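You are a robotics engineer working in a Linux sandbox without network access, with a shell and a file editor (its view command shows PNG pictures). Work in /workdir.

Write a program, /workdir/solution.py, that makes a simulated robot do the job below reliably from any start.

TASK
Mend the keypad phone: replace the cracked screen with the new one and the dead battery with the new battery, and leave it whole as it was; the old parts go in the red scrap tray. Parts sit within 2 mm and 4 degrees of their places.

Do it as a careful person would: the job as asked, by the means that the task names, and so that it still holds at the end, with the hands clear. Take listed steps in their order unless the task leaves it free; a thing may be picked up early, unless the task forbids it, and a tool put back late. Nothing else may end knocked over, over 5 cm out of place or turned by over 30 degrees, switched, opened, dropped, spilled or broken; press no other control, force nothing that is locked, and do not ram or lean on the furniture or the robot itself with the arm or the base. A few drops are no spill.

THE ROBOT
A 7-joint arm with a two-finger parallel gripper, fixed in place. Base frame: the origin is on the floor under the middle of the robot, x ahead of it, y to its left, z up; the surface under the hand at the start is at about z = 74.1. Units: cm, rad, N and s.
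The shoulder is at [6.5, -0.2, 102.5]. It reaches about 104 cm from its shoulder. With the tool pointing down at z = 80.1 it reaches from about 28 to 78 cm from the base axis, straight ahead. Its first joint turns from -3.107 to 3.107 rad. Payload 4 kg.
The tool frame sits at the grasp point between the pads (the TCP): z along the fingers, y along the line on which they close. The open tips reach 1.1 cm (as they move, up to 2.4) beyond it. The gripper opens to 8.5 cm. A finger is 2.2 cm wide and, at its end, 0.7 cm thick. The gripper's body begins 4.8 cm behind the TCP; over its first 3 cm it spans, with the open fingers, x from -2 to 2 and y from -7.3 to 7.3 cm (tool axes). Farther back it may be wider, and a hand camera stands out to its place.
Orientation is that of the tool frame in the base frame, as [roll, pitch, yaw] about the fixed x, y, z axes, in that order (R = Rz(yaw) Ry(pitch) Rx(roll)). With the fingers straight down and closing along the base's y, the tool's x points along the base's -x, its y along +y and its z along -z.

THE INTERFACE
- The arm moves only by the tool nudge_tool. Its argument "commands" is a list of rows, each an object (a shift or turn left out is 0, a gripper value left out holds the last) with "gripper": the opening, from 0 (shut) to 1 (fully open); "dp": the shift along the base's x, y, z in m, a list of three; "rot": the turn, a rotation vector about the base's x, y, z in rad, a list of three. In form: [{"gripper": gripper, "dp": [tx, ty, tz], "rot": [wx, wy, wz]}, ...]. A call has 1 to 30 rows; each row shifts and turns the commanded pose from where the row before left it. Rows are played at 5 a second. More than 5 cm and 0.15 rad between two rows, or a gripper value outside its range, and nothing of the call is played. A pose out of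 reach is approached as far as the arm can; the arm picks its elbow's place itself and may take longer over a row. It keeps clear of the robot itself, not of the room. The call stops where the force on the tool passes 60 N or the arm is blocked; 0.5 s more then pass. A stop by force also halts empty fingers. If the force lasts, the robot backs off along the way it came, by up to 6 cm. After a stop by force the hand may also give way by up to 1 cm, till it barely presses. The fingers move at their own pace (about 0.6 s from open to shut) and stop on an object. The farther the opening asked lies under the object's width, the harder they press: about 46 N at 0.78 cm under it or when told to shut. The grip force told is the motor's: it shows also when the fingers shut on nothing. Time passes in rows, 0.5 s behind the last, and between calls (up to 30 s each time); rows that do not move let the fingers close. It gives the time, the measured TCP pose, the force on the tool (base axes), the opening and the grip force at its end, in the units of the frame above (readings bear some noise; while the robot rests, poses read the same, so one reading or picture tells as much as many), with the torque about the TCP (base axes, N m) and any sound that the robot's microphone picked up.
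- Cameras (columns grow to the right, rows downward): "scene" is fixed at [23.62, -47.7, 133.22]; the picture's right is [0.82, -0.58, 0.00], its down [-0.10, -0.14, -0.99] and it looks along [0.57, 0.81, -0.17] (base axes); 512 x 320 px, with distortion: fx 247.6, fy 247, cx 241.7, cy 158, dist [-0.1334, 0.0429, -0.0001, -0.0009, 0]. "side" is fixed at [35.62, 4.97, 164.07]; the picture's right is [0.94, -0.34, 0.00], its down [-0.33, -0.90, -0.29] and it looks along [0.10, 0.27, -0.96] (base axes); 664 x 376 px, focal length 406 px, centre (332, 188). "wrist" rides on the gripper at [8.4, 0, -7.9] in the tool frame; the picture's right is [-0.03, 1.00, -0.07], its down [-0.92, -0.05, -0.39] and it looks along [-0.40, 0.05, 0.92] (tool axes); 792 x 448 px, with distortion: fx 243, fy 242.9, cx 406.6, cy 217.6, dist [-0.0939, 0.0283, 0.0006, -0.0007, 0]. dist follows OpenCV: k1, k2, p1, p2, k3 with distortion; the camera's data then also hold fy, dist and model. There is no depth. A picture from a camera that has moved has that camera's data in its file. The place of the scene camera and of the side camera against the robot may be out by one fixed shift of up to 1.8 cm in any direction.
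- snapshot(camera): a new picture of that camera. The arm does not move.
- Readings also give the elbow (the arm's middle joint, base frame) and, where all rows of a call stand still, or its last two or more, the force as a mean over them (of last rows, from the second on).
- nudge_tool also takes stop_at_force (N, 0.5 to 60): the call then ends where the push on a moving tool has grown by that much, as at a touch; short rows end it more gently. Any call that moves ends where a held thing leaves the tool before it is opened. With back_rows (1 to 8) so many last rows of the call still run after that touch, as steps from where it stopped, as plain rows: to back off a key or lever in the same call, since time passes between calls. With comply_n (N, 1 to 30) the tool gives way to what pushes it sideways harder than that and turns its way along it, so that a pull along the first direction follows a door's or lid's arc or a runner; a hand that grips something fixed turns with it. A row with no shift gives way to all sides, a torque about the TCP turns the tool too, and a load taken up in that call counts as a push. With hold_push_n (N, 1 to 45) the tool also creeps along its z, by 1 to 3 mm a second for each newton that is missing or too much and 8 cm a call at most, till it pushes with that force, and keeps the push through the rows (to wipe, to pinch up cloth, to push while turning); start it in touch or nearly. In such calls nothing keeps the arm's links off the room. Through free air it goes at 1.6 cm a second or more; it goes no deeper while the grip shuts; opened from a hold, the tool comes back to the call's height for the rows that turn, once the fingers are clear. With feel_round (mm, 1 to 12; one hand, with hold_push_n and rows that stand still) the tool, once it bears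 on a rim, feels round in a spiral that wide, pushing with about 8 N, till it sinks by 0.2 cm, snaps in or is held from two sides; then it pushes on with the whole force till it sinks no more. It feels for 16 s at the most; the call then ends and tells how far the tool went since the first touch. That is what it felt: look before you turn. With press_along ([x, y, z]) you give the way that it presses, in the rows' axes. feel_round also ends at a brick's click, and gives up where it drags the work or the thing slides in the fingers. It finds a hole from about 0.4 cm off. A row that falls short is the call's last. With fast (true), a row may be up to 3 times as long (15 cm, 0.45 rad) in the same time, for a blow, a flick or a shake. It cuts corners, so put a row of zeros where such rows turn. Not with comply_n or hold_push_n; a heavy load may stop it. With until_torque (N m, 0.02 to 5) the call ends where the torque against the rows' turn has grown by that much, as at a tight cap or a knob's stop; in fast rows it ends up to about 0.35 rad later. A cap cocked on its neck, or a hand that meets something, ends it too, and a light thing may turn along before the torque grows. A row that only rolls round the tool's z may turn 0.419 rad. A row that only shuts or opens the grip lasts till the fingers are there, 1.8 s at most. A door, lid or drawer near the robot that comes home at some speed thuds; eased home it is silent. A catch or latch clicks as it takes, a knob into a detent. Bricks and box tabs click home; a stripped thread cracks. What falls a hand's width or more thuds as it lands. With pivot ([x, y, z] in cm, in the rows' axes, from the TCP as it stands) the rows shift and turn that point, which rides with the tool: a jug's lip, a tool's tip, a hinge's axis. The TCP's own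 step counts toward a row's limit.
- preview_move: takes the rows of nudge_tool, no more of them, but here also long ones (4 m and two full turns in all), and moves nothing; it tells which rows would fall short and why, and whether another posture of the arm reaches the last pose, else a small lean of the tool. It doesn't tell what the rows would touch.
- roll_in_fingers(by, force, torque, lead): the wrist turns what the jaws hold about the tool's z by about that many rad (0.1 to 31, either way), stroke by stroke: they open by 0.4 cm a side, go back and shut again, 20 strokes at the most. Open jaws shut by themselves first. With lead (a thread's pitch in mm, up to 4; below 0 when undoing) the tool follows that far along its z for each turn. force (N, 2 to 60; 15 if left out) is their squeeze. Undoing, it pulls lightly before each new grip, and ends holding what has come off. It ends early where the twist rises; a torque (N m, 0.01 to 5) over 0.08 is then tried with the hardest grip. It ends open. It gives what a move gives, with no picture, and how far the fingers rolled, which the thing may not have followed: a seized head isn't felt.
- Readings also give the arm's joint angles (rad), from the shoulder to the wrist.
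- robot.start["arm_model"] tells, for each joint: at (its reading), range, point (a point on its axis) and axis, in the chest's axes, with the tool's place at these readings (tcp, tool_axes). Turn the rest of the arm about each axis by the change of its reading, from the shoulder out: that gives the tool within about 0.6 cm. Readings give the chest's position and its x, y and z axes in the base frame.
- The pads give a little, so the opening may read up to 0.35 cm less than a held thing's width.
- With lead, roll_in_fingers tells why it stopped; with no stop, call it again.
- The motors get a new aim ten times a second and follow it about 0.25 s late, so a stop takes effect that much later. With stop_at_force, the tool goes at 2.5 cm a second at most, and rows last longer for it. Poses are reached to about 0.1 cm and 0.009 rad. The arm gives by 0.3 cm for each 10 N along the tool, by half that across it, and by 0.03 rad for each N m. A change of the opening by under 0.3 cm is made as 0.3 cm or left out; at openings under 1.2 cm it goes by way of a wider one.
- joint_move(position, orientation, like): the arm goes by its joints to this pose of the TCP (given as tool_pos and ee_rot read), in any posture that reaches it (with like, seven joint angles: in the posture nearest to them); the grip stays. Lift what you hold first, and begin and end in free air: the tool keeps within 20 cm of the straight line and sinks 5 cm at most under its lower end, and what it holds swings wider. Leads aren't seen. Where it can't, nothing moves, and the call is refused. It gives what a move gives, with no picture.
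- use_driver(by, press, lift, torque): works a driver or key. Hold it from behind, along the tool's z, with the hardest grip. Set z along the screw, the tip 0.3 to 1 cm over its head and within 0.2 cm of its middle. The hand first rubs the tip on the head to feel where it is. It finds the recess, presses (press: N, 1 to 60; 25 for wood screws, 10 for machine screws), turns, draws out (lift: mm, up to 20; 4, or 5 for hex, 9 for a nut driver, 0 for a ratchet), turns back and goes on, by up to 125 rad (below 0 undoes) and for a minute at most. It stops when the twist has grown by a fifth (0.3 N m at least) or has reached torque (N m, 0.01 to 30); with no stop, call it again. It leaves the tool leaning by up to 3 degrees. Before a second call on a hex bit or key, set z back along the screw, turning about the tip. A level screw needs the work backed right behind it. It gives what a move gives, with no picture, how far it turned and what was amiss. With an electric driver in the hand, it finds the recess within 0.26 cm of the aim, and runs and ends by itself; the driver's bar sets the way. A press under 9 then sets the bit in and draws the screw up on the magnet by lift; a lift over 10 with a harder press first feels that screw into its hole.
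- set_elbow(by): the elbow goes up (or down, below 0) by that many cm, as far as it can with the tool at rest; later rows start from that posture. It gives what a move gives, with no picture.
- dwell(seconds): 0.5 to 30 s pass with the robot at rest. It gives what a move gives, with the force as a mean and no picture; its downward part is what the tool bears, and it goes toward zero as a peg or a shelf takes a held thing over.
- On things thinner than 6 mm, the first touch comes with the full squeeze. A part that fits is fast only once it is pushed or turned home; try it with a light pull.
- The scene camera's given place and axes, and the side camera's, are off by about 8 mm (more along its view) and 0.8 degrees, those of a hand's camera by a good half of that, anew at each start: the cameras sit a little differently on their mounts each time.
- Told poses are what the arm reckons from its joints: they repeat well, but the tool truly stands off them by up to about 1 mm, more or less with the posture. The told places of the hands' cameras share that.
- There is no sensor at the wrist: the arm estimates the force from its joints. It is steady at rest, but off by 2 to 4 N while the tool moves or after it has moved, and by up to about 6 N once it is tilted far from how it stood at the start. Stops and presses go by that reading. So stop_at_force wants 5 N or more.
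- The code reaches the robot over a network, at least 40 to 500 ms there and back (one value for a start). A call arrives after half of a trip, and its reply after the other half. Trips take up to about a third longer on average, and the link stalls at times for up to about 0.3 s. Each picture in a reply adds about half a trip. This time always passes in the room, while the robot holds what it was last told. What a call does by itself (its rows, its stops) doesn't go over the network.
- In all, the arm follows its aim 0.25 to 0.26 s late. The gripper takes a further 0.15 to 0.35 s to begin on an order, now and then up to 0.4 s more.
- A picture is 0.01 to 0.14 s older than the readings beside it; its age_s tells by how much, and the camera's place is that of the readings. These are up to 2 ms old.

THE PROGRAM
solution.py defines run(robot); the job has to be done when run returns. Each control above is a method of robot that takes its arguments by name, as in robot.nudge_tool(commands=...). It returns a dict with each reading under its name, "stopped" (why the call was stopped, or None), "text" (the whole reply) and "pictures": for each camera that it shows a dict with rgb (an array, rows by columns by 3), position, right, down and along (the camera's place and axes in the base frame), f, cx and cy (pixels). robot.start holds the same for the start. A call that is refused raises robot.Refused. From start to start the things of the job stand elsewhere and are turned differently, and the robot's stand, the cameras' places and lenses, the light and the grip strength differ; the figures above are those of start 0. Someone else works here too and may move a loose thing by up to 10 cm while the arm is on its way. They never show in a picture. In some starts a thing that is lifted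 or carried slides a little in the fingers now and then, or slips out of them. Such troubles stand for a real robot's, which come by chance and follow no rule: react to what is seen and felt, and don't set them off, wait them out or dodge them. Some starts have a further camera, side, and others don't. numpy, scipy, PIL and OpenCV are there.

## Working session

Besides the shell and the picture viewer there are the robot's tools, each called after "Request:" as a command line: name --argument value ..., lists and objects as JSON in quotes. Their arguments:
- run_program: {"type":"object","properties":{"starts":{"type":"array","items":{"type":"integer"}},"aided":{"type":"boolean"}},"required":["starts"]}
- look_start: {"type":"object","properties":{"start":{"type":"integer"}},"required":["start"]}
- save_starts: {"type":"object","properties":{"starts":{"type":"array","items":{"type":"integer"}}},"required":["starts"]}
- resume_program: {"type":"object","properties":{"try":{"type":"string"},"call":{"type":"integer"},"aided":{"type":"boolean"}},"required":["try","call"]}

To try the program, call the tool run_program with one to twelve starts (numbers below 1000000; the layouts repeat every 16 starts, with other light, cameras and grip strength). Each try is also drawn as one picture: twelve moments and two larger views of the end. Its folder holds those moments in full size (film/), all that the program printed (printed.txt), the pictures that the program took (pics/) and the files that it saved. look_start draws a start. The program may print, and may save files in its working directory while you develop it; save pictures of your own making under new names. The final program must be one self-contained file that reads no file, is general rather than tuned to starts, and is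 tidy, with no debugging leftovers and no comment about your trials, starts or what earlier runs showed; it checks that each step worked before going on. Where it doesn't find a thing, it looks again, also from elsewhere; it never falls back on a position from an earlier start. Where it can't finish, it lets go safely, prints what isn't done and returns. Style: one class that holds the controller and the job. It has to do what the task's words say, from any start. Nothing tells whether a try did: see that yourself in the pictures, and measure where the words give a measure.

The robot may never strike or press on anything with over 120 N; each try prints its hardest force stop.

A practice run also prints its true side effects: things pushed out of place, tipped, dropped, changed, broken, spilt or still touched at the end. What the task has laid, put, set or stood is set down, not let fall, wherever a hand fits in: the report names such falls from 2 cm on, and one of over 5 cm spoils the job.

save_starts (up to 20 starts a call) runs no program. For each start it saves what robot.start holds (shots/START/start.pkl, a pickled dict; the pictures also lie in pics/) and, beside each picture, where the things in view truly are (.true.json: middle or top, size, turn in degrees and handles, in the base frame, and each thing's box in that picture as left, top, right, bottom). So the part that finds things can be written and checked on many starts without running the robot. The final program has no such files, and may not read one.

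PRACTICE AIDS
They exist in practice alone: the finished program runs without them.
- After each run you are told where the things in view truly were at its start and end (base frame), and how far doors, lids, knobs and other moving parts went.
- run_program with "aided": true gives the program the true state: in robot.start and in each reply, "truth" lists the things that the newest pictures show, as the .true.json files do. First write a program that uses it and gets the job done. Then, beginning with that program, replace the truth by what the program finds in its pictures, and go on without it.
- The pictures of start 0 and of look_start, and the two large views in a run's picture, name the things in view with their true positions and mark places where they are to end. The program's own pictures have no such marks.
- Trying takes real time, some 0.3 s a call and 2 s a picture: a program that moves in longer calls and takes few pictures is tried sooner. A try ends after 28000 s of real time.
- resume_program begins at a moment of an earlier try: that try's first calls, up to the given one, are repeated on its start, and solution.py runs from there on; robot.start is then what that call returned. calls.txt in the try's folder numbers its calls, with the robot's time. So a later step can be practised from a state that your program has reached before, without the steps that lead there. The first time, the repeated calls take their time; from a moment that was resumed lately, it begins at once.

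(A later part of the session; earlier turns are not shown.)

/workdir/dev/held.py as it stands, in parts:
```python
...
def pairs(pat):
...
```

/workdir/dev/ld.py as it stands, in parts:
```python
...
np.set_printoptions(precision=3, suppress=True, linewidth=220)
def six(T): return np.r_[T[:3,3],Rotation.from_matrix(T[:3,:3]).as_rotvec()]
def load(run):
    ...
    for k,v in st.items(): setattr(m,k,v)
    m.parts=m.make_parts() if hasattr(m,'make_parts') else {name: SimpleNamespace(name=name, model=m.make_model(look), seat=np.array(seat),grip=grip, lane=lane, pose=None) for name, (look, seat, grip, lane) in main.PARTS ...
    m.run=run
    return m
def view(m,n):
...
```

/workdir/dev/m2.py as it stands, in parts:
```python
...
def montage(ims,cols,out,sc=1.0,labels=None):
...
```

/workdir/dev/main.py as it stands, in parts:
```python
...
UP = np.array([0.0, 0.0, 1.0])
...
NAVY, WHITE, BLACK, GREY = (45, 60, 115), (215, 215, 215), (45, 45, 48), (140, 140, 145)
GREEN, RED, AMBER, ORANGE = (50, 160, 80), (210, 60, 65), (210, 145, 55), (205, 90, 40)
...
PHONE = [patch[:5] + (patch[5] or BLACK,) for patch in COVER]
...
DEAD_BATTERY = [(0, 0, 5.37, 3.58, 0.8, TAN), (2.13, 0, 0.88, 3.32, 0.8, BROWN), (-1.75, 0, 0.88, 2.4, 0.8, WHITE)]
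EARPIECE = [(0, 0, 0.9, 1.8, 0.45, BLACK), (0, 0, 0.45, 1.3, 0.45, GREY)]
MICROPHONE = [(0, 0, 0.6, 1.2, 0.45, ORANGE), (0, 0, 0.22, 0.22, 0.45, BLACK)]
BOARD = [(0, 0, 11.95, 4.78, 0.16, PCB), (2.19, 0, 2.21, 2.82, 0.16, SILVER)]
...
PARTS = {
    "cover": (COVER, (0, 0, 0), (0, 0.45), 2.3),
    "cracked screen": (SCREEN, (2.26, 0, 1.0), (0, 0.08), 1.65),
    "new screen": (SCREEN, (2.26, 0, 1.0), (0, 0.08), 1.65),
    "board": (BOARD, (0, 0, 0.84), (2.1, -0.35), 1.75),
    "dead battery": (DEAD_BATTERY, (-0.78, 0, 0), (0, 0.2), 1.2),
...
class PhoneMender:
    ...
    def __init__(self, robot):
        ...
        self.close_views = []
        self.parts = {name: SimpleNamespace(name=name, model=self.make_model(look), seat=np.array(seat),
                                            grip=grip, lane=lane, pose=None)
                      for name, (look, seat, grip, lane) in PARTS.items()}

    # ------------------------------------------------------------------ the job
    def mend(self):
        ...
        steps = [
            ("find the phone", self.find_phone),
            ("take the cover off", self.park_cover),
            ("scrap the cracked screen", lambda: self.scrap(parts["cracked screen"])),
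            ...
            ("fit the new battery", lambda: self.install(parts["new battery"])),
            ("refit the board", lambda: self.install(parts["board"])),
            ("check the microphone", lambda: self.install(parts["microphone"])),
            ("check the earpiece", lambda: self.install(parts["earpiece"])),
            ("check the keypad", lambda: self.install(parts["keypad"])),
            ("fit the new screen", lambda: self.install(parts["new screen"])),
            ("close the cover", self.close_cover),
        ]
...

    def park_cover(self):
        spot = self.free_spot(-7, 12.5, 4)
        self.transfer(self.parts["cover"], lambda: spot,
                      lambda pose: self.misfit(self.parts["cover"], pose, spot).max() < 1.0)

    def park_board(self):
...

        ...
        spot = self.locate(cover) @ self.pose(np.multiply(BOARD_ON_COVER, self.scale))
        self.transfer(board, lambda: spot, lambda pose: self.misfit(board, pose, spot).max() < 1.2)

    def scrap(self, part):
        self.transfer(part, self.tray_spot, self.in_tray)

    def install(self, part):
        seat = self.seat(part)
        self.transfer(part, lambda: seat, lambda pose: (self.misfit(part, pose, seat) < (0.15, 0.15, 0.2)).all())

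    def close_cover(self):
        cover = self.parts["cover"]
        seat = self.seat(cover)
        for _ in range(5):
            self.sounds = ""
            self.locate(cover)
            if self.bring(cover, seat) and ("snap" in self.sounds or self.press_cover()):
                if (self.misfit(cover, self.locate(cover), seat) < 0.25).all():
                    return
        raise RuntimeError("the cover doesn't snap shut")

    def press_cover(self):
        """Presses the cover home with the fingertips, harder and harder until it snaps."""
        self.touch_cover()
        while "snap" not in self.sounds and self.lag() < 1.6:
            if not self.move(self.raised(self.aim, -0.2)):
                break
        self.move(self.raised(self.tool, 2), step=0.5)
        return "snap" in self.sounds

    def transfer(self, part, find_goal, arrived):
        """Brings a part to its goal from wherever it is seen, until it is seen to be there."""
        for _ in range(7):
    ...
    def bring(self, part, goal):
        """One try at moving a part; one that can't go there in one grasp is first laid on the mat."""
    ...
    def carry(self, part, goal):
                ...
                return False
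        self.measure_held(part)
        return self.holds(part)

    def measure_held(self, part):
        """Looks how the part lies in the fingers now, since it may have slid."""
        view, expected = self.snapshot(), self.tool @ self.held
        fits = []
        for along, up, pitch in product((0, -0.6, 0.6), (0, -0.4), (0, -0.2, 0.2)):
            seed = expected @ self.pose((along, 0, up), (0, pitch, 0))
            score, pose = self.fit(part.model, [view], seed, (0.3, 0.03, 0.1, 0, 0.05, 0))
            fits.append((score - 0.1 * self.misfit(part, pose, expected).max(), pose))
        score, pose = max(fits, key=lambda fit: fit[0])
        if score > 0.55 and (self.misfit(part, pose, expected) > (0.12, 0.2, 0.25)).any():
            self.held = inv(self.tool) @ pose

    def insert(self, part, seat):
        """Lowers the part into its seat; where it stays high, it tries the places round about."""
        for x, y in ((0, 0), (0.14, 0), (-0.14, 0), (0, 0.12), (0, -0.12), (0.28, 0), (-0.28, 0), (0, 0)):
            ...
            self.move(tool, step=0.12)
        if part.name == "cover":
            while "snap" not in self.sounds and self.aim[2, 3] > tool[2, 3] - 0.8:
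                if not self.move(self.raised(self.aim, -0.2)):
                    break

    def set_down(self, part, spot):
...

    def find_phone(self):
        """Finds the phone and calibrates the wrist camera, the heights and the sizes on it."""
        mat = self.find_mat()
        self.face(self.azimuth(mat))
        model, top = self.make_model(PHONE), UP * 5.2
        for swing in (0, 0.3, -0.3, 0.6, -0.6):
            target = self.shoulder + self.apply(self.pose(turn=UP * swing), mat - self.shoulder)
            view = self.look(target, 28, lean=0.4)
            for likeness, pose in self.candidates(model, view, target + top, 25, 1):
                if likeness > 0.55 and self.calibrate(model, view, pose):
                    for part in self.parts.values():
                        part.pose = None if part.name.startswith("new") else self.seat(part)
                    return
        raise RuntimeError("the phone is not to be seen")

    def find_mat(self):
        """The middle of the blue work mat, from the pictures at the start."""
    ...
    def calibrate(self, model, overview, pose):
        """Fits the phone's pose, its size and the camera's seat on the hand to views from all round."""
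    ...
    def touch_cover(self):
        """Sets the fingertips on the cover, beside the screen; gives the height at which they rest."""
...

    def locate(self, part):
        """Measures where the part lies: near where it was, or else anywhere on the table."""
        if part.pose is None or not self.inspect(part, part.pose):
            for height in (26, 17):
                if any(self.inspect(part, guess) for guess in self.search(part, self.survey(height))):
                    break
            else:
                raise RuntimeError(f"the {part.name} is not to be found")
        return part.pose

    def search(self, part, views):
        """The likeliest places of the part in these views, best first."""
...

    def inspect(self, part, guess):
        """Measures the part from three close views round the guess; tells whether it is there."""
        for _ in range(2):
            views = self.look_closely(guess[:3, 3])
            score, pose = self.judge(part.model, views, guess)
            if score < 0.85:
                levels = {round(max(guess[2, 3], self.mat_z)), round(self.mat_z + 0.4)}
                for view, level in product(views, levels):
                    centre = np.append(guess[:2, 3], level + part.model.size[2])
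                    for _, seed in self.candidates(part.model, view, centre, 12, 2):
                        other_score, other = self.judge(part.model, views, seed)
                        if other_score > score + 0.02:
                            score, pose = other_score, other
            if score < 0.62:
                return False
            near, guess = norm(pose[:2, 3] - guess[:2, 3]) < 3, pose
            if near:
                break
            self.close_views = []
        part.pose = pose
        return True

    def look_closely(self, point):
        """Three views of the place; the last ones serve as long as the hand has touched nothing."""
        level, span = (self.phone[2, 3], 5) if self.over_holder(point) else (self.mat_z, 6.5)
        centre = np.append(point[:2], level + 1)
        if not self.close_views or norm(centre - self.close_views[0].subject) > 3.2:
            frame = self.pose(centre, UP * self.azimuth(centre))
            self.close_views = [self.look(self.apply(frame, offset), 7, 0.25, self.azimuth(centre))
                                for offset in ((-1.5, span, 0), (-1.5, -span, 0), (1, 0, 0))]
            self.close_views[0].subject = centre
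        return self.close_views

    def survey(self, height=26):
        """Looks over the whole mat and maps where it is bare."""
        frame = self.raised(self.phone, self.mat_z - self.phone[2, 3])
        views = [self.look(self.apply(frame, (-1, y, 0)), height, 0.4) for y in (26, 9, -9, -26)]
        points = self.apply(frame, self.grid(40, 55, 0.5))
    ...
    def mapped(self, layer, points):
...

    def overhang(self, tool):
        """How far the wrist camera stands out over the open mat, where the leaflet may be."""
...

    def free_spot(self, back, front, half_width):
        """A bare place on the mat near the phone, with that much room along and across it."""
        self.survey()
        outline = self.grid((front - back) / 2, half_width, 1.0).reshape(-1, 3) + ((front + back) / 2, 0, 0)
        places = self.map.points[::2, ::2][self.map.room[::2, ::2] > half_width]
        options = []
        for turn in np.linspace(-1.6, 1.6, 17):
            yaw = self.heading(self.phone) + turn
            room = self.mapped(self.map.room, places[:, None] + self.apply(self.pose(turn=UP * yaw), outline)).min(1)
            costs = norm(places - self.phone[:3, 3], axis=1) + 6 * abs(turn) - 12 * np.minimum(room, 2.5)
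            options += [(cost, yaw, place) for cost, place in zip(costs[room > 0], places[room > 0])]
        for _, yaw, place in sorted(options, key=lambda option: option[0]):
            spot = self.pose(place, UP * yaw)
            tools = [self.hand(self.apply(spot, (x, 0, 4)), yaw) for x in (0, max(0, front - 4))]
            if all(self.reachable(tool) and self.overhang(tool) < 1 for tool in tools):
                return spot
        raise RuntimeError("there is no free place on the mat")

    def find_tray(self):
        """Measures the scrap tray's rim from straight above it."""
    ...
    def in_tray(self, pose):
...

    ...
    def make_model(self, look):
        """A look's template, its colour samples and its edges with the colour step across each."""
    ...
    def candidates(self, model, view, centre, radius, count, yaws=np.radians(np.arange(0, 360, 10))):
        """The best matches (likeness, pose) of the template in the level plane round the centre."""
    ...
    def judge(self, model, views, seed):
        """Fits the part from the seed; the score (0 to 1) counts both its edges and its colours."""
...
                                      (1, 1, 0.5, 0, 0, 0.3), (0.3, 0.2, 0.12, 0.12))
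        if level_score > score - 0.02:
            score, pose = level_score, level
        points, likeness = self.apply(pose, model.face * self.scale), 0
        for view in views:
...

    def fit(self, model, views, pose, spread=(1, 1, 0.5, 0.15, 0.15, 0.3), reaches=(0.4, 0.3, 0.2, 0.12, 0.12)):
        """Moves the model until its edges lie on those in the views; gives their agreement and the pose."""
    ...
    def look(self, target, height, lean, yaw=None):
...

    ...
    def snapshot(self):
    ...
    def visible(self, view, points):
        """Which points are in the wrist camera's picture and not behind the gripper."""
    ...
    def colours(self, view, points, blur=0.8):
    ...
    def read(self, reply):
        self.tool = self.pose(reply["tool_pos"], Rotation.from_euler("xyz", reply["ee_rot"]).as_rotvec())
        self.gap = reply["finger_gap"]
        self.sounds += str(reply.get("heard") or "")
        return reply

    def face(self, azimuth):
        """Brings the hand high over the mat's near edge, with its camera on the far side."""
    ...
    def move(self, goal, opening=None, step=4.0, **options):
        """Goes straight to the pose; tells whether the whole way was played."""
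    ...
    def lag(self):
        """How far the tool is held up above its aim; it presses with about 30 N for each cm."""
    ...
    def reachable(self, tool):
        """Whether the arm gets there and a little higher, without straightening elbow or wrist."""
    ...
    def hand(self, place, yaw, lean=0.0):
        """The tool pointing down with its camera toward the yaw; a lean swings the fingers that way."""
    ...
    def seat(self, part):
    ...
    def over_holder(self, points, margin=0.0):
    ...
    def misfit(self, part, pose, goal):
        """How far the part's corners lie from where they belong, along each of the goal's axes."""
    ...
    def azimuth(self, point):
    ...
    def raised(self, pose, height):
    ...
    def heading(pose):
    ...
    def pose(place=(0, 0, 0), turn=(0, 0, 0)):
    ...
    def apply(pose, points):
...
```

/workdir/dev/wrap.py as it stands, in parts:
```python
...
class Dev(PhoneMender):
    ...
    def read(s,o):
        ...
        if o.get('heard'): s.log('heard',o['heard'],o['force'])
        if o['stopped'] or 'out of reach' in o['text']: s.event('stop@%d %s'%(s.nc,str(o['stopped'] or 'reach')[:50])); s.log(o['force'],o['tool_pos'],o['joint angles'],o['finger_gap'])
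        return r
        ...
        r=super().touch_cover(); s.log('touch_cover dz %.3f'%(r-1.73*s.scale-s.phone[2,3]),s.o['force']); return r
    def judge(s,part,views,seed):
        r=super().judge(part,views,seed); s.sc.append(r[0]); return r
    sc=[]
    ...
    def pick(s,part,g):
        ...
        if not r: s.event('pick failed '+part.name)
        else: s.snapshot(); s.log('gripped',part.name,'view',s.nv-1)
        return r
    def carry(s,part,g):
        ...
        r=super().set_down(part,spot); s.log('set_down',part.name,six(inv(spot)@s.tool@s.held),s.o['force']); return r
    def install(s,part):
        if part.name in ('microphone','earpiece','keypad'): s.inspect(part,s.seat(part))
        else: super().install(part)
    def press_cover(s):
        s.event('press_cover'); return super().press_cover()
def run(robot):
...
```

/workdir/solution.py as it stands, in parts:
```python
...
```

```bash
cd /workdir; grep -H "inspect \(micro\|earp\|keyp\)" runs/013*/log.txt | sed 's/runs.013_start//; s/.log.txt:.*inspect//; s/views.*first//; s/ h .*//' | sort -k2,2 -s; cd dev; cat > a.py <<'EOF'
from ld import *
import re
R={}
for r in sorted(glob.glob('/workdir/runs/01[23]*')):
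    m=load(r.split('/')[-1])
    for l in open(r+'/log.txt'):
        g=re.search(r'inspect (.* screen) True views \[(.*?)\].*?(seat|out) \[(.*?)\]',l)
        if not g: continue
        part=m.parts[g[1]]; vs=[view(m,int(n)) for n in g[2].split(',')]; x=np.array(g[4].split(),float)
        p=m.seat(part)@m.pose(x[:3],x[3:]); pts=m.apply(p,(m.grid(1.4,1.4,0.04)+(0.23,0,0.45))*m.scale)
        L=[]
        for v in vs:
            if m.visible(v,pts).mean()<0.9: continue
            gl=m.colours(v,pts,0.5).mean(-1); L.append(cv2.GaussianBlur(gl,(0,0),2)-cv2.GaussianBlur(gl,(0,0),6))
        cov=[np.sqrt(max(0,(a*b).mean())) for i,a in enumerate(L) for b in L[:i]]
        R.setdefault(g[1],[]).append('%s:%.1f/%.1f(%d)'%(r[-2:],min(a.std() for a in L),max(cov,default=-1),len(L)))
for k,x in R.items(): print(k,*x)
EOF
python a.py
```

```text
49 earpiece True  0.74 best 0.74 seat [ 0.373  0.008  0.144 -0.016 -0.805  0.037]
50 earpiece True  0.85 best 0.85 seat [-0.007  0.062 -0.014  0.     0.     0.004]
52 earpiece True  0.85 best 0.85 seat [-0.001 -0.044 -0.055  0.     0.     0.002]
53 earpiece True  0.84 best 0.84 seat [-0.003  0.074 -0.097  0.     0.    -0.001]
54 earpiece True  0.87 best 0.87 seat [-0.009 -0.017 -0.091  0.     0.    -0.006]
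56 earpiece True  0.83 best 0.83 seat [-0.038 -0.008 -0.097  0.     0.     0.006]
57 earpiece True  0.85 best 0.85 seat [-0.086 -0.033 -0.098  0.     0.    -0.   ]
60 earpiece True  0.66 best 0.66 seat [ 0.32  -0.043  0.148 -0.012 -0.721 -0.003]
49 keypad True  0.95 best 0.95 seat [0.04  0.026 0.001 0.    0.    0.004]
50 keypad True  0.91 best 0.91 seat [ 0.048 -0.002 -0.04   0.     0.     0.014]
52 keypad True  0.89 best 0.89 seat [-0.004 -0.036 -0.084  0.     0.     0.001]
53 keypad True  0.88 best 0.88 seat [ 0.019  0.046  0.016  0.     0.    -0.001]
54 keypad True  0.94 best 0.94 seat [ 0.021  0.024 -0.012  0.     0.    -0.006]
56 keypad True  0.80 best 0.80 seat [ 0.021 -0.09   0.036  0.     0.    -0.002]
57 keypad True  0.93 best 0.93 seat [-0.079  0.027 -0.041  0.     0.     0.001]
60 keypad True  0.89 best 0.89 seat [-0.018 -0.02   0.01   0.     0.    -0.012]
49 microphone True  0.97 best 0.97 seat [ 0.007  0.008  0.082  0.     0.    -0.044]
50 microphone True  0.94 best 0.94 seat [-0.002  0.009  0.01   0.     0.    -0.052]
52 microphone True  0.92 best 0.92 seat [-0.051 -0.02   0.006  0.     0.     0.084]
53 microphone True  0.91 best 0.91 seat [-0.022  0.029  0.081 -0.048  0.025  0.011]
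54 microphone True  0.95 best 0.95 seat [0.005 0.    0.028 0.    0.    0.032]
56 microphone True  0.87 best 0.87 seat [-0.042 -0.003  0.056  0.     0.    -0.033]
57 microphone True  0.64 best 0.93 seat [-0.103  0.001  0.021  0.     0.    -0.037]
60 microphone True  0.93 best 0.93 seat [-0.041  0.049  0.061  0.     0.     0.002]
cracked screen 32:6.2/6.9(3) 32:6.3/6.8(3) 35:6.6/8.5(3) 35:6.4/8.4(3) 37:5.8/7.5(3) 37:5.7/8.2(3) 49:7.1/8.9(3) 49:6.3/8.6(3) 50:6.6/7.3(3) 50:7.5/9.3(3) 51:8.0/9.2(3) 51:7.9/8.4(3) 52:7.1/7.6(3) 52:5.9/8.9(3) 53:5.8/6.6(3) 53:5.0/6.6(3) 54:6.6/7.9(3) 54:0.3/0.1(3) 54:0.3/0.2(3) 56:5.2/6.8(3) 56:6.8/7.3(3) 57:7.0/8.1(3) 57:7.1/8.0(3) 60:4.8/5.5(3) 60:4.5/5.3(3)
new screen 35:0.2/0.2(3) 35:0.2/0.0(3) 37:0.4/0.1(3) 37:0.3/0.2(3) 49:0.7/0.3(3) 49:0.7/0.3(3) 49:0.5/0.2(3) 50:0.8/0.3(3) 50:0.7/0.7(3) 52:0.5/0.3(3) 52:0.4/0.0(3) 53:0.5/0.2(3) 53:0.5/0.1(3) 56:0.4/0.1(3) 56:0.3/0.0(3) 57:0.4/0.1(3) 57:0.4/0.1(3) 60:0.5/0.2(3) 60:0.5/0.1(3)
```

```bash
cd /workdir/dev; cat > a.py <<'EOF'
from ld import *
m=load('013_start58'); vs=[view(m,n) for n in (6,7,8,9)]
P=m.map.points; im=np.zeros(P.shape)
for v in vs:
    s=m.visible(v,P); im[s]=m.colours(v,P)[s]
reach=np.array([[m.reachable(m.hand(p+(0,0,4),0)) for p in row] for row in P])
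im2=im.copy(); im2[m.map.room==0]*=0.3; im2[~reach,0]=200; im2[m.map.beyond>0,1]=0
montage([x.transpose(1,0,2)[::-1,::-1] for x in (im,im2)],2,'/workdir/tmp/a.png',3)
EOF
python a.py
```

```text
(no output)
```

View /workdir/tmp/a.png

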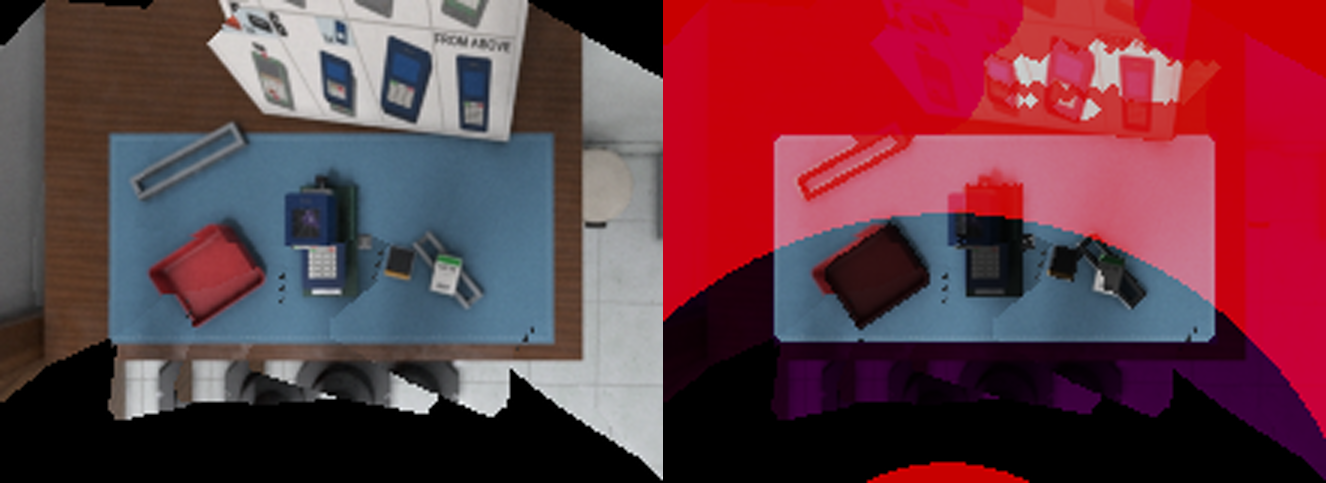

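```bash
cd /workdir && cat > dev/ed.py <<'EOF'
P='/workdir/dev/main.py'
class Ed:
    def __init__(s,p=P): s.p=p; s.s=open(p).read()
    def rep(s,a,b):
        assert s.s.count(a)==1,(s.s.count(a),a); s.s=s.s.replace(a,b)
    def method(s,name,text):
        import re
        a=s.s.index('    def %s('%name)
        m=re.compile(r'\n\n?(    def |    @|    # ---|def )').search(s.s,a+5)
        s.s=s.s[:a]+text.strip('\n')+s.s[m.start():] if text.strip() else s.s[:a]+s.s[m.start():].lstrip('\n')
    def save(s): open(s.p,'w').write(s.s)
EOF
cd dev && python - <<'EOF'
from ed import *
e=Ed()
e.method('close_cover','''
    def close_cover(self):
        cover = self.parts["cover"]
        self.sounds = ""
        for _ in range(3):
            self.install(cover)
            if "snap" in self.sounds or self.press_cover():
                return
            self.locate(cover)
            self.bring(cover, self.seat(cover))
        raise RuntimeError("the cover doesn't snap shut")
''')
e.method('press_cover','''
    def press_cover(self):
        """Presses the cover home with the fingertips, harder and harder until it snaps."""
        self.touch_cover()
        while "snap" not in self.sounds and self.force[2] < 48 and self.lag() < 5:
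            if not self.move(self.raised(self.aim, -0.2)):
                break
        self.move(self.tool, step=0.5)
        self.move(self.raised(self.tool, 2), step=0.5)
        return "snap" in self.sounds
''')
e.rep('''        if part.name == "cover":
            while "snap" not in self.sounds and self.aim[2, 3] > tool[2, 3] - 0.8:
                if not self.move(self.raised(self.aim, -0.2)):
                    break
''','')
e.rep('''(0.15, 0.15, 0.2)).all())''','''(0.18, 0.18, 0.22)).all())''')
e.rep('''        self.gap = reply["finger_gap"]
''','''        self.gap, self.force = reply["finger_gap"], reply["force"]
''')
e.method('measure_held','''
    def measure_held(self, part):
        """Looks whether the part has slid in the fingers, and if so, how it lies now."""
        view, expected = self.snapshot(), self.tool @ self.held
        score, pose = self.fit(part.model, [view], expected, (0.3, 0.03, 0, 0, 0.02, 0), (0.2, 0.12, 0.12))
        if score > 0.55 and self.misfit(part, pose, expected)[0] < 0.2 and self.misfit(part, pose, expected)[2] < 0.35:
            return
        seeds = [expected @ self.pose((along, 0, up), (0, pitch, 0))
                 for along, up, pitch in product((0, -0.6, 0.6), (0, -0.4), (0, -0.2, 0.2))]
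        best, pose = max((self.fit(part.model, [view], seed, (0.3, 0.03, 0.02, 0, 0.05, 0)) for seed in seeds),
                         key=lambda fit: fit[0] - 0.1 * self.misfit(part, fit[1], expected).max())
        if best > max(0.6, score - 0.02):
            self.held = inv(self.tool) @ pose
''')
e.method('find_phone','''
    def find_phone(self):
        """Finds the phone and calibrates the wrist camera, the heights and the sizes on it."""
        mat = self.find_mat()
        self.face(self.azimuth(mat))
        model = self.make_model(PHONE)
        for swing in (0, 0.3, -0.3, 0.6, -0.6):
            view = self.look(self.shoulder + self.apply(self.pose(turn=UP * swing), mat - self.shoulder), 28, 0.4)
            if any(self.calibrate(model, view, pose) for pose in self.search(model, [view], [self.mat_z + 3.4], 1.05)):
                for part in self.parts.values():
                    part.pose = None if part.name.startswith("new") else self.seat(part)
                return
        raise RuntimeError("the phone is not to be seen")
''')
e.method('locate','''
    def locate(self, part):
        """Measures where the part lies: near where it was, or else anywhere on the table."""
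        if part.pose is not None and self.inspect(part, part.pose):
            return part.pose
        for height in (26, 17):
            for guess in self.search(part.model, self.survey(height), (self.mat_z + 0.4, self.phone[2, 3] + 1), 0.9):
                if self.inspect(part, guess):
                    return part.pose
        raise RuntimeError(f"the {part.name} is not to be found")
''')
e.method('search','''
    def search(self, model, views, levels, least):
        """The likeliest poses of the model at these heights, best first."""
        found = []
        for view, level in product(views, levels):
            centre = np.append(view.pose[:2, 3], level + model.size[2])
            found += [(likeness + self.judge(model, [view], seed)[0], seed)
                      for likeness, seed in self.candidates(model, view, centre, 24, 3)]
        places = []
        for score, pose in sorted(found, key=lambda entry: -entry[0]):
            if score > least and all(norm(pose[:2, 3] - other[:2, 3]) > 4 for other in places):
                places.append(pose)
        return places[:3]
''')
e.method('inspect','''
    def inspect(self, part, guess):
        """Measures the part from three close views round the guess; tells whether it is there."""
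        for _ in range(2):
            views = self.look_closely(guess[:3, 3])
            score, pose = self.recognise(part, views, guess)
            if score < 0.75:
                levels = {round(max(guess[2, 3], self.mat_z)), round(self.mat_z + 0.4)}
                for view, level in product(views, levels):
                    centre = np.append(guess[:2, 3], level + part.model.size[2])
                    for _, seed in self.candidates(part.model, view, centre, 12, 3):
                        other_score, other = self.recognise(part, views, seed)
                        if other_score > score + 0.02:
                            score, pose = other_score, other
            if score < 0.62:
                return False
            near, guess = norm(pose[:2, 3] - guess[:2, 3]) < 3, pose
            if near:
                break
            self.close_views = []
        part.pose = pose
        return True

    def recognise(self, part, views, seed):
        """Judges a part from the seed, and doesn't take one screen for the other."""
        score, pose = self.judge(part.model, views, seed)
        if part.name.endswith("screen") and self.cracked(views, pose) != part.name.startswith("cracked"):
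            score = 0
        return score, pose

    def cracked(self, views, screen):
        """Whether the glass shows fine lines in every view; a glare shows in some only."""
        glass = self.apply(screen, (self.grid(1.4, 1.4, 0.04) + (0.23, 0, 0.45)) * self.scale)
        greys = [self.colours(view, glass).mean(-1) for view in views if self.visible(view, glass).all()]
        return min(((cv2.GaussianBlur(grey, (0, 0), 2) - cv2.GaussianBlur(grey, (0, 0), 6)).std() for grey in greys),
                   default=0) > 2
''')
e.rep('''        score, pose = self.fit(model, views, seed, reaches=(0.5, 0.4, 0.3, 0.2, 0.12, 0.12))
        level_score, level = self.fit(model, views, self.pose(pose[:3, 3], UP * self.heading(pose)),
                                      (1, 1, 0.5, 0, 0, 0.3), (0.3, 0.2, 0.12, 0.12))
        if level_score > score - 0.02:
            score, pose = level_score, level
''','''        reaches = np.minimum((0.5, 0.4, 0.3, 0.2, 0.12, 0.12), model.size[0] / 4)
        free = self.fit(model, views, seed, reaches=reaches)
        fits = [self.fit(model, views, self.pose(start[:3, 3], UP * self.heading(start)), (1, 1, 0.5, 0, 0, 0.3), reaches)
                for start in (seed, free[1])]
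        # Things mostly lie level, so a tilted pose has to fit clearly better.
        score, pose = max(fits, key=lambda fit: fit[0])
        if free[0] > score + 0.02 + 0.05 / model.size[0]:
            score, pose = free
''')
e.rep('''        cover = self.parts["cover"]
        bare &= (abs(''','''        pieces = ndimage.label(bare)[0]
        bare &= np.isin(pieces, pieces[self.over_holder(points, 5)])
        cover = self.parts["cover"]
        bare &= (abs(''')
e.method('free_spot','''
    def free_spot(self, back, front, half_width):
        """A bare place on the mat near the phone, with that much room along and across it."""
        self.survey()
        outline = self.grid((front - back) / 2, half_width, 1.0).reshape(-1, 3) + ((front + back) / 2, 0, 0)
        places = self.map.points[::2, ::2][self.map.room[::2, ::2] > half_width]
        options = []
        for turn, lean in product(np.linspace(-1.6, 1.6, 17), (0, 0.2, 0.4)):
            yaw = self.heading(self.phone) + turn
            room = self.mapped(self.map.room, places[:, None] + self.apply(self.pose(turn=UP * yaw), outline)).min(1)
            costs = norm(places - self.phone[:3, 3], axis=1) + 6 * abs(turn) + 30 * lean - 12 * np.minimum(room, 2.5)
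            options += [(cost, yaw, lean, place) for cost, place in zip(costs[room > 0], places[room > 0])]
        for _, yaw, lean, place in sorted(options, key=lambda option: option[0]):
            spot = self.pose(place, UP * yaw)
            tools = [self.hand(self.apply(spot, (x, 0, 4)), yaw, lean) for x in (0, max(0, front - 4))]
            if all(self.reachable(tool) and self.overhang(tool) < 1 for tool in tools):
                return spot
        raise RuntimeError("there is no free place on the mat")
''')
e.save()
w=Ed('wrap.py')
w.rep('''        else: s.snapshot(); s.log('gripped',part.name,'view',s.nv-1)
''','')
w.rep('''    def judge(s,part,views,seed):
        r=super().judge(part,views,seed)''','''    def recognise(s,part,views,seed):
        r=super().recognise(part,views,seed)''')
w.rep("def six(T): return","def six(T): return None if T is None else")
w.save()
EOF
cat > insp.py <<'EOF'
from ld import *
import re
np.set_printoptions(precision=2,sign=' ',floatmode='fixed')
R={}
for r in sorted(glob.glob('/workdir/runs/'+sys.argv[1])):
    if not glob.glob(r+'/state.pkl'): continue
    m=load(r.split('/')[-1])
    for l in open(r+'/log.txt'):
        g=re.search(r'inspect (micro.*|earp.*|keyp.*) True views \[(.*?)\].*?(seat|out) \[(.*?)\]',l)
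        if not g: continue
        part=m.parts[g[1]]; vs=[view(m,int(n)) for n in g[2].split(',')]
        sc,p=m.recognise(part,vs,m.seat(part))
        R.setdefault(g[1],[]).append('%s %.2f %s %s'%(r[-2:],sc,six(inv(m.seat(part))@p),m.misfit(part,p,m.seat(part))))
for k,x in R.items(): print(k,*x,sep='\n')
EOF
python insp.py '013*'
cat > a.py <<'EOF'
from held import *
np.set_printoptions(precision=2,sign=' ',floatmode='fixed')
R={}
for r,m,part,v0,v in pairs('013*'):
    e=v.tool@v0.held; sc,p=m.fit(part.model,[v],e,(0.3, 0.03, 0, 0, 0.02, 0), (0.2, 0.12, 0.12))
    R.setdefault(part.name,[]).append([sc,*six(inv(e)@p)[[0,4]],*m.misfit(part,p,e)[[0,2]]])
for k,x in R.items(): x=np.array(x); print('%-15s'%k,x.min(0),np.median(x,0),x.max(0))
EOF
python a.py
```

```text
microphone
49 0.95 [ 0.00  0.01  0.08  0.00  0.00 -0.06] [ 0.04  0.03  0.08]
50 0.95 [-0.00  0.01  0.01  0.00  0.00  0.00] [ 0.00  0.01  0.01]
52 0.93 [-0.05 -0.02  0.01  0.00  0.00  0.05] [ 0.07  0.03  0.01]
53 0.90 [-0.01  0.05  0.07  0.00  0.00 -0.04] [ 0.04  0.07  0.07]
54 0.95 [ 0.01  0.00  0.03  0.00  0.00  0.03] [ 0.02  0.01  0.03]
56 0.87 [-0.04 -0.00  0.06  0.00  0.00 -0.04] [ 0.06  0.01  0.06]
57 0.91 [-0.10  0.00  0.02  0.00  0.00 -0.05] [ 0.13  0.02  0.02]
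60 0.93 [-0.04  0.05  0.06  0.00  0.00  0.00] [ 0.04  0.05  0.06]
earpiece
49 0.87 [-0.00  0.01 -0.08  0.00  0.00  0.00] [ 0.01  0.01  0.08]
50 0.84 [-0.02  0.07 -0.06  0.00  0.00  0.01] [ 0.02  0.07  0.06]
52 0.85 [-0.00 -0.04 -0.06  0.00  0.00  0.00] [ 0.00  0.05  0.06]
53 0.84 [-0.00  0.07 -0.10  0.00  0.00 -0.00] [ 0.00  0.07  0.10]
54 0.87 [-0.01 -0.02 -0.09  0.00  0.00 -0.01] [ 0.01  0.02  0.09]
56 0.83 [-0.04 -0.01 -0.10  0.00  0.00  0.01] [ 0.04  0.01  0.10]
57 0.85 [-0.09 -0.03 -0.10  0.00  0.00 -0.00] [ 0.09  0.03  0.10]
60 0.83 [-0.05 -0.05  0.02  0.00  0.00 -0.00] [ 0.05  0.05  0.02]
keypad
49 0.95 [ 0.04  0.03  0.00  0.00  0.00  0.00] [ 0.05  0.04  0.00]
50 0.91 [ 0.05 -0.00 -0.04  0.00  0.00  0.01] [ 0.08  0.04  0.04]
52 0.89 [-0.00 -0.04 -0.08  0.00  0.00  0.00] [ 0.00  0.04  0.08]
53 0.88 [ 0.02  0.05  0.02  0.00  0.00 -0.00] [ 0.02  0.05  0.02]
54 0.94 [ 0.02  0.02 -0.01  0.00  0.00 -0.01] [ 0.03  0.04  0.01]
56 0.80 [ 0.02 -0.09  0.04  0.00  0.00 -0.00] [ 0.02  0.09  0.04]
57 0.93 [-0.08  0.03 -0.04  0.00  0.00  0.00] [ 0.08  0.03  0.04]
60 0.89 [-0.02 -0.02  0.01  0.00  0.00 -0.01] [ 0.04  0.05  0.01]
cover           [ 0.79 -0.13 -0.00  0.00  0.01] [ 0.89 -0.03  0.01  0.03  0.06] [ 0.93  0.04  0.03  0.13  0.17]
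cracked screen  [ 0.69 -0.07 -0.01  0.00  0.00] [ 0.92 -0.01 -0.00  0.04  0.02] [ 0.98  0.08  0.01  0.08  0.03]
board           [ 0.69 -0.17 -0.05  0.00  0.01] [ 0.83 -0.07  0.01  0.07  0.03] [ 0.86  0.02  0.02  0.17  0.31]
dead battery    [ 0.69 -0.14 -0.02  0.00  0.00] [ 0.80 -0.05 -0.01  0.05  0.02] [ 0.87  0.01  0.00  0.14  0.05]
new battery     [ 0.84 -0.13 -0.02  0.01  0.00] [ 0.87 -0.05 -0.00  0.05  0.01] [ 0.95  0.02  0.02  0.13  0.05]
new screen      [ 0.75 -0.12 -0.01  0.00  0.00] [ 0.78  0.00  0.00  0.03  0.02] [ 0.98  0.03  0.02  0.12  0.06]
```

```bash
cd /workdir/dev && python - <<'EOF'
from ed import *
import re
e=Ed()
e.rep('''EARPIECE = [(0, 0, 0.9, 1.8, 0.45, BLACK), (0, 0, 0.45, 1.3, 0.45, GREY)]''','''EARPIECE = [(0, 0, 0.9, 1.8, 0.4, BLACK), (0, 0, 0.45, 1.3, 0.4, GREY)]''')
e.rep('''MICROPHONE = [(0, 0, 0.6, 1.2, 0.45, ORANGE), (0, 0, 0.22, 0.22, 0.45, BLACK)]''','''MICROPHONE = [(0, 0, 0.6, 1.2, 0.48, ORANGE), (0, 0, 0.22, 0.22, 0.48, BLACK)]''')
e.rep('''        self.parts = {name: SimpleNamespace(name=name, model=self.make_model(look), seat=np.array(seat),
                                            grip=grip, lane=lane, pose=None)
                      for name, (look, seat, grip, lane) in PARTS.items()}
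''','''        self.parts = {}
''')
e.rep('''            ("refit the board", lambda: self.install(parts["board"])),
            ("check the microphone", lambda: self.install(parts["microphone"])),
            ("check the earpiece", lambda: self.install(parts["earpiece"])),
            ("check the keypad", lambda: self.install(parts["keypad"])),
''','''            ("refit the board", self.refit_board),
''')
e.rep('''                for part in self.parts.values():
                    part.pose = None if part.name.startswith("new") else self.seat(part)
                return
        raise RuntimeError("the phone is not to be seen")
''','''                return self.list_parts()
        raise RuntimeError("the phone is not to be seen")

    def list_parts(self):
        for name, (look, place, grip, lane) in PARTS.items():
            model, seat = self.make_model(look), self.phone @ self.pose(np.multiply(place, self.scale))
            self.parts[name] = SimpleNamespace(name=name, model=model, size=model.size * self.scale, seat=seat, grip=grip,
                                               lane=lane, pose=None if name.startswith("new") else seat)
''')
e.method('park_cover','''
    def park_cover(self):
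        cover, spot = self.parts["cover"], self.free_spot(-7, 12.5, 4)
        self.transfer(cover, lambda: spot, lambda pose: self.misfit(cover, pose, spot).max())
''')
e.rep('''lambda pose: self.misfit(board, pose, spot).max() < 1.2)''','''lambda pose: self.misfit(board, pose, spot).max())''')
e.method('scrap','''
    def scrap(self, part):
        self.transfer(part, self.tray_spot, lambda pose: 0 if self.in_tray(pose) else np.inf)
''')
e.method('install','''
    def install(self, part, tolerance=(0.16, 0.16, 0.12)):
        self.transfer(part, lambda: part.seat, lambda pose: (self.misfit(part, pose, part.seat) / tolerance).max())

    def refit_board(self):
        """Puts the board back, and sees to it that the small parts still sit on it."""
        board = self.parts["board"]
        self.install(board)
        play = self.raised(board.pose, board.seat[2, 3] - board.pose[2, 3]) @ inv(board.seat)
        for name in ("keypad", "microphone", "earpiece", "new screen"):
            self.parts[name].seat = play @ self.parts[name].seat
        for name in ("keypad", "microphone", "earpiece"):
            self.install(self.parts[name], 0.18)
''')
e.rep("            self.install(cover)\n","            self.install(cover, 0.25)\n")
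e.method('transfer','''
    def transfer(self, part, find_goal, error):
        """Brings a part to its goal from wherever it is seen, until the error of its pose is about 1 or less."""
        for attempt in range(7):
            if error(self.locate(part)) < 1 + 0.1 * attempt:
                return
            self.bring(part, find_goal())
        if error(self.locate(part)) > 1.7:
            raise RuntimeError(f"the {part.name} doesn't get to its place")
''')
e.method('seat','')
e.s=re.sub(r'self\.seat\((\w+)\)',r'\1.seat',e.s)
e.s=re.sub(r'(part|cover)\.model\.size(\[[^\]]*\])? \* self\.scale',r'\1.size\2',e.s)
e.save()
for f in ('wrap.py','insp.py'):
    s=open(f).read(); s=re.sub(r'[sm]\.seat\((\w+)\)',r'\1.seat',s); open(f,'w').write(s)
w=Ed('wrap.py')
w.rep('''    def install(s,part):
        if part.name in ('microphone','earpiece','keypad'): s.inspect(part,part.seat)
        else: super().install(part)
''','')
w.rep('''s.event('press_cover'); return super().press_cover()''','''r=super().press_cover(); s.log('press_cover',r); return r''')
w.rep("s.event('stop@%d %s'%(s.nc,str(o['stopped'] or 'reach')[:50]))","s.event('stop@%d %s'%(s.nc,str(o['stopped'] or 'reach')[8:42]))")
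w.save()
l=Ed('ld.py')
a=l.s.index('    m.parts=m.make_parts()'); b=l.s.index('    m.run=run')
l.s=l.s[:a]+"    m.parts={}\n    if m.phone is not None: m.list_parts()\n"+l.s[b:]; l.save()
EOF
python insp.py '013*49' && grep -n "def over_holder" -B4 main.py && cd .. && cat dev/main.py dev/wrap.py > solution.py && python -m pyflakes dev/main.py; rm -rf runs/013*/pics; df -h . | tail -1
```

```text
microphone
49 0.95 [ 0.00  0.01  0.05  0.00  0.00 -0.06] [ 0.04  0.03  0.05]
earpiece
49 0.87 [-0.00  0.01 -0.03  0.00  0.00  0.00] [ 0.01  0.01  0.03]
keypad
49 0.95 [ 0.04  0.03  0.00  0.00  0.00  0.00] [ 0.05  0.04  0.00]
868-    def hand(self, place, yaw, lean=0.0):
869-        """The tool pointing down with its camera toward the yaw; a lean swings the fingers that way."""
870-        return self.pose(place, UP * yaw) @ self.pose(turn=(0, -lean, 0)) @ self.pose(turn=(np.pi, 0, 0))
871-
872:    def over_holder(self, points, margin=0.0):
/dev/vda        252G  3.0G   79G   4% /
python3.13: No module named pyflakes
```

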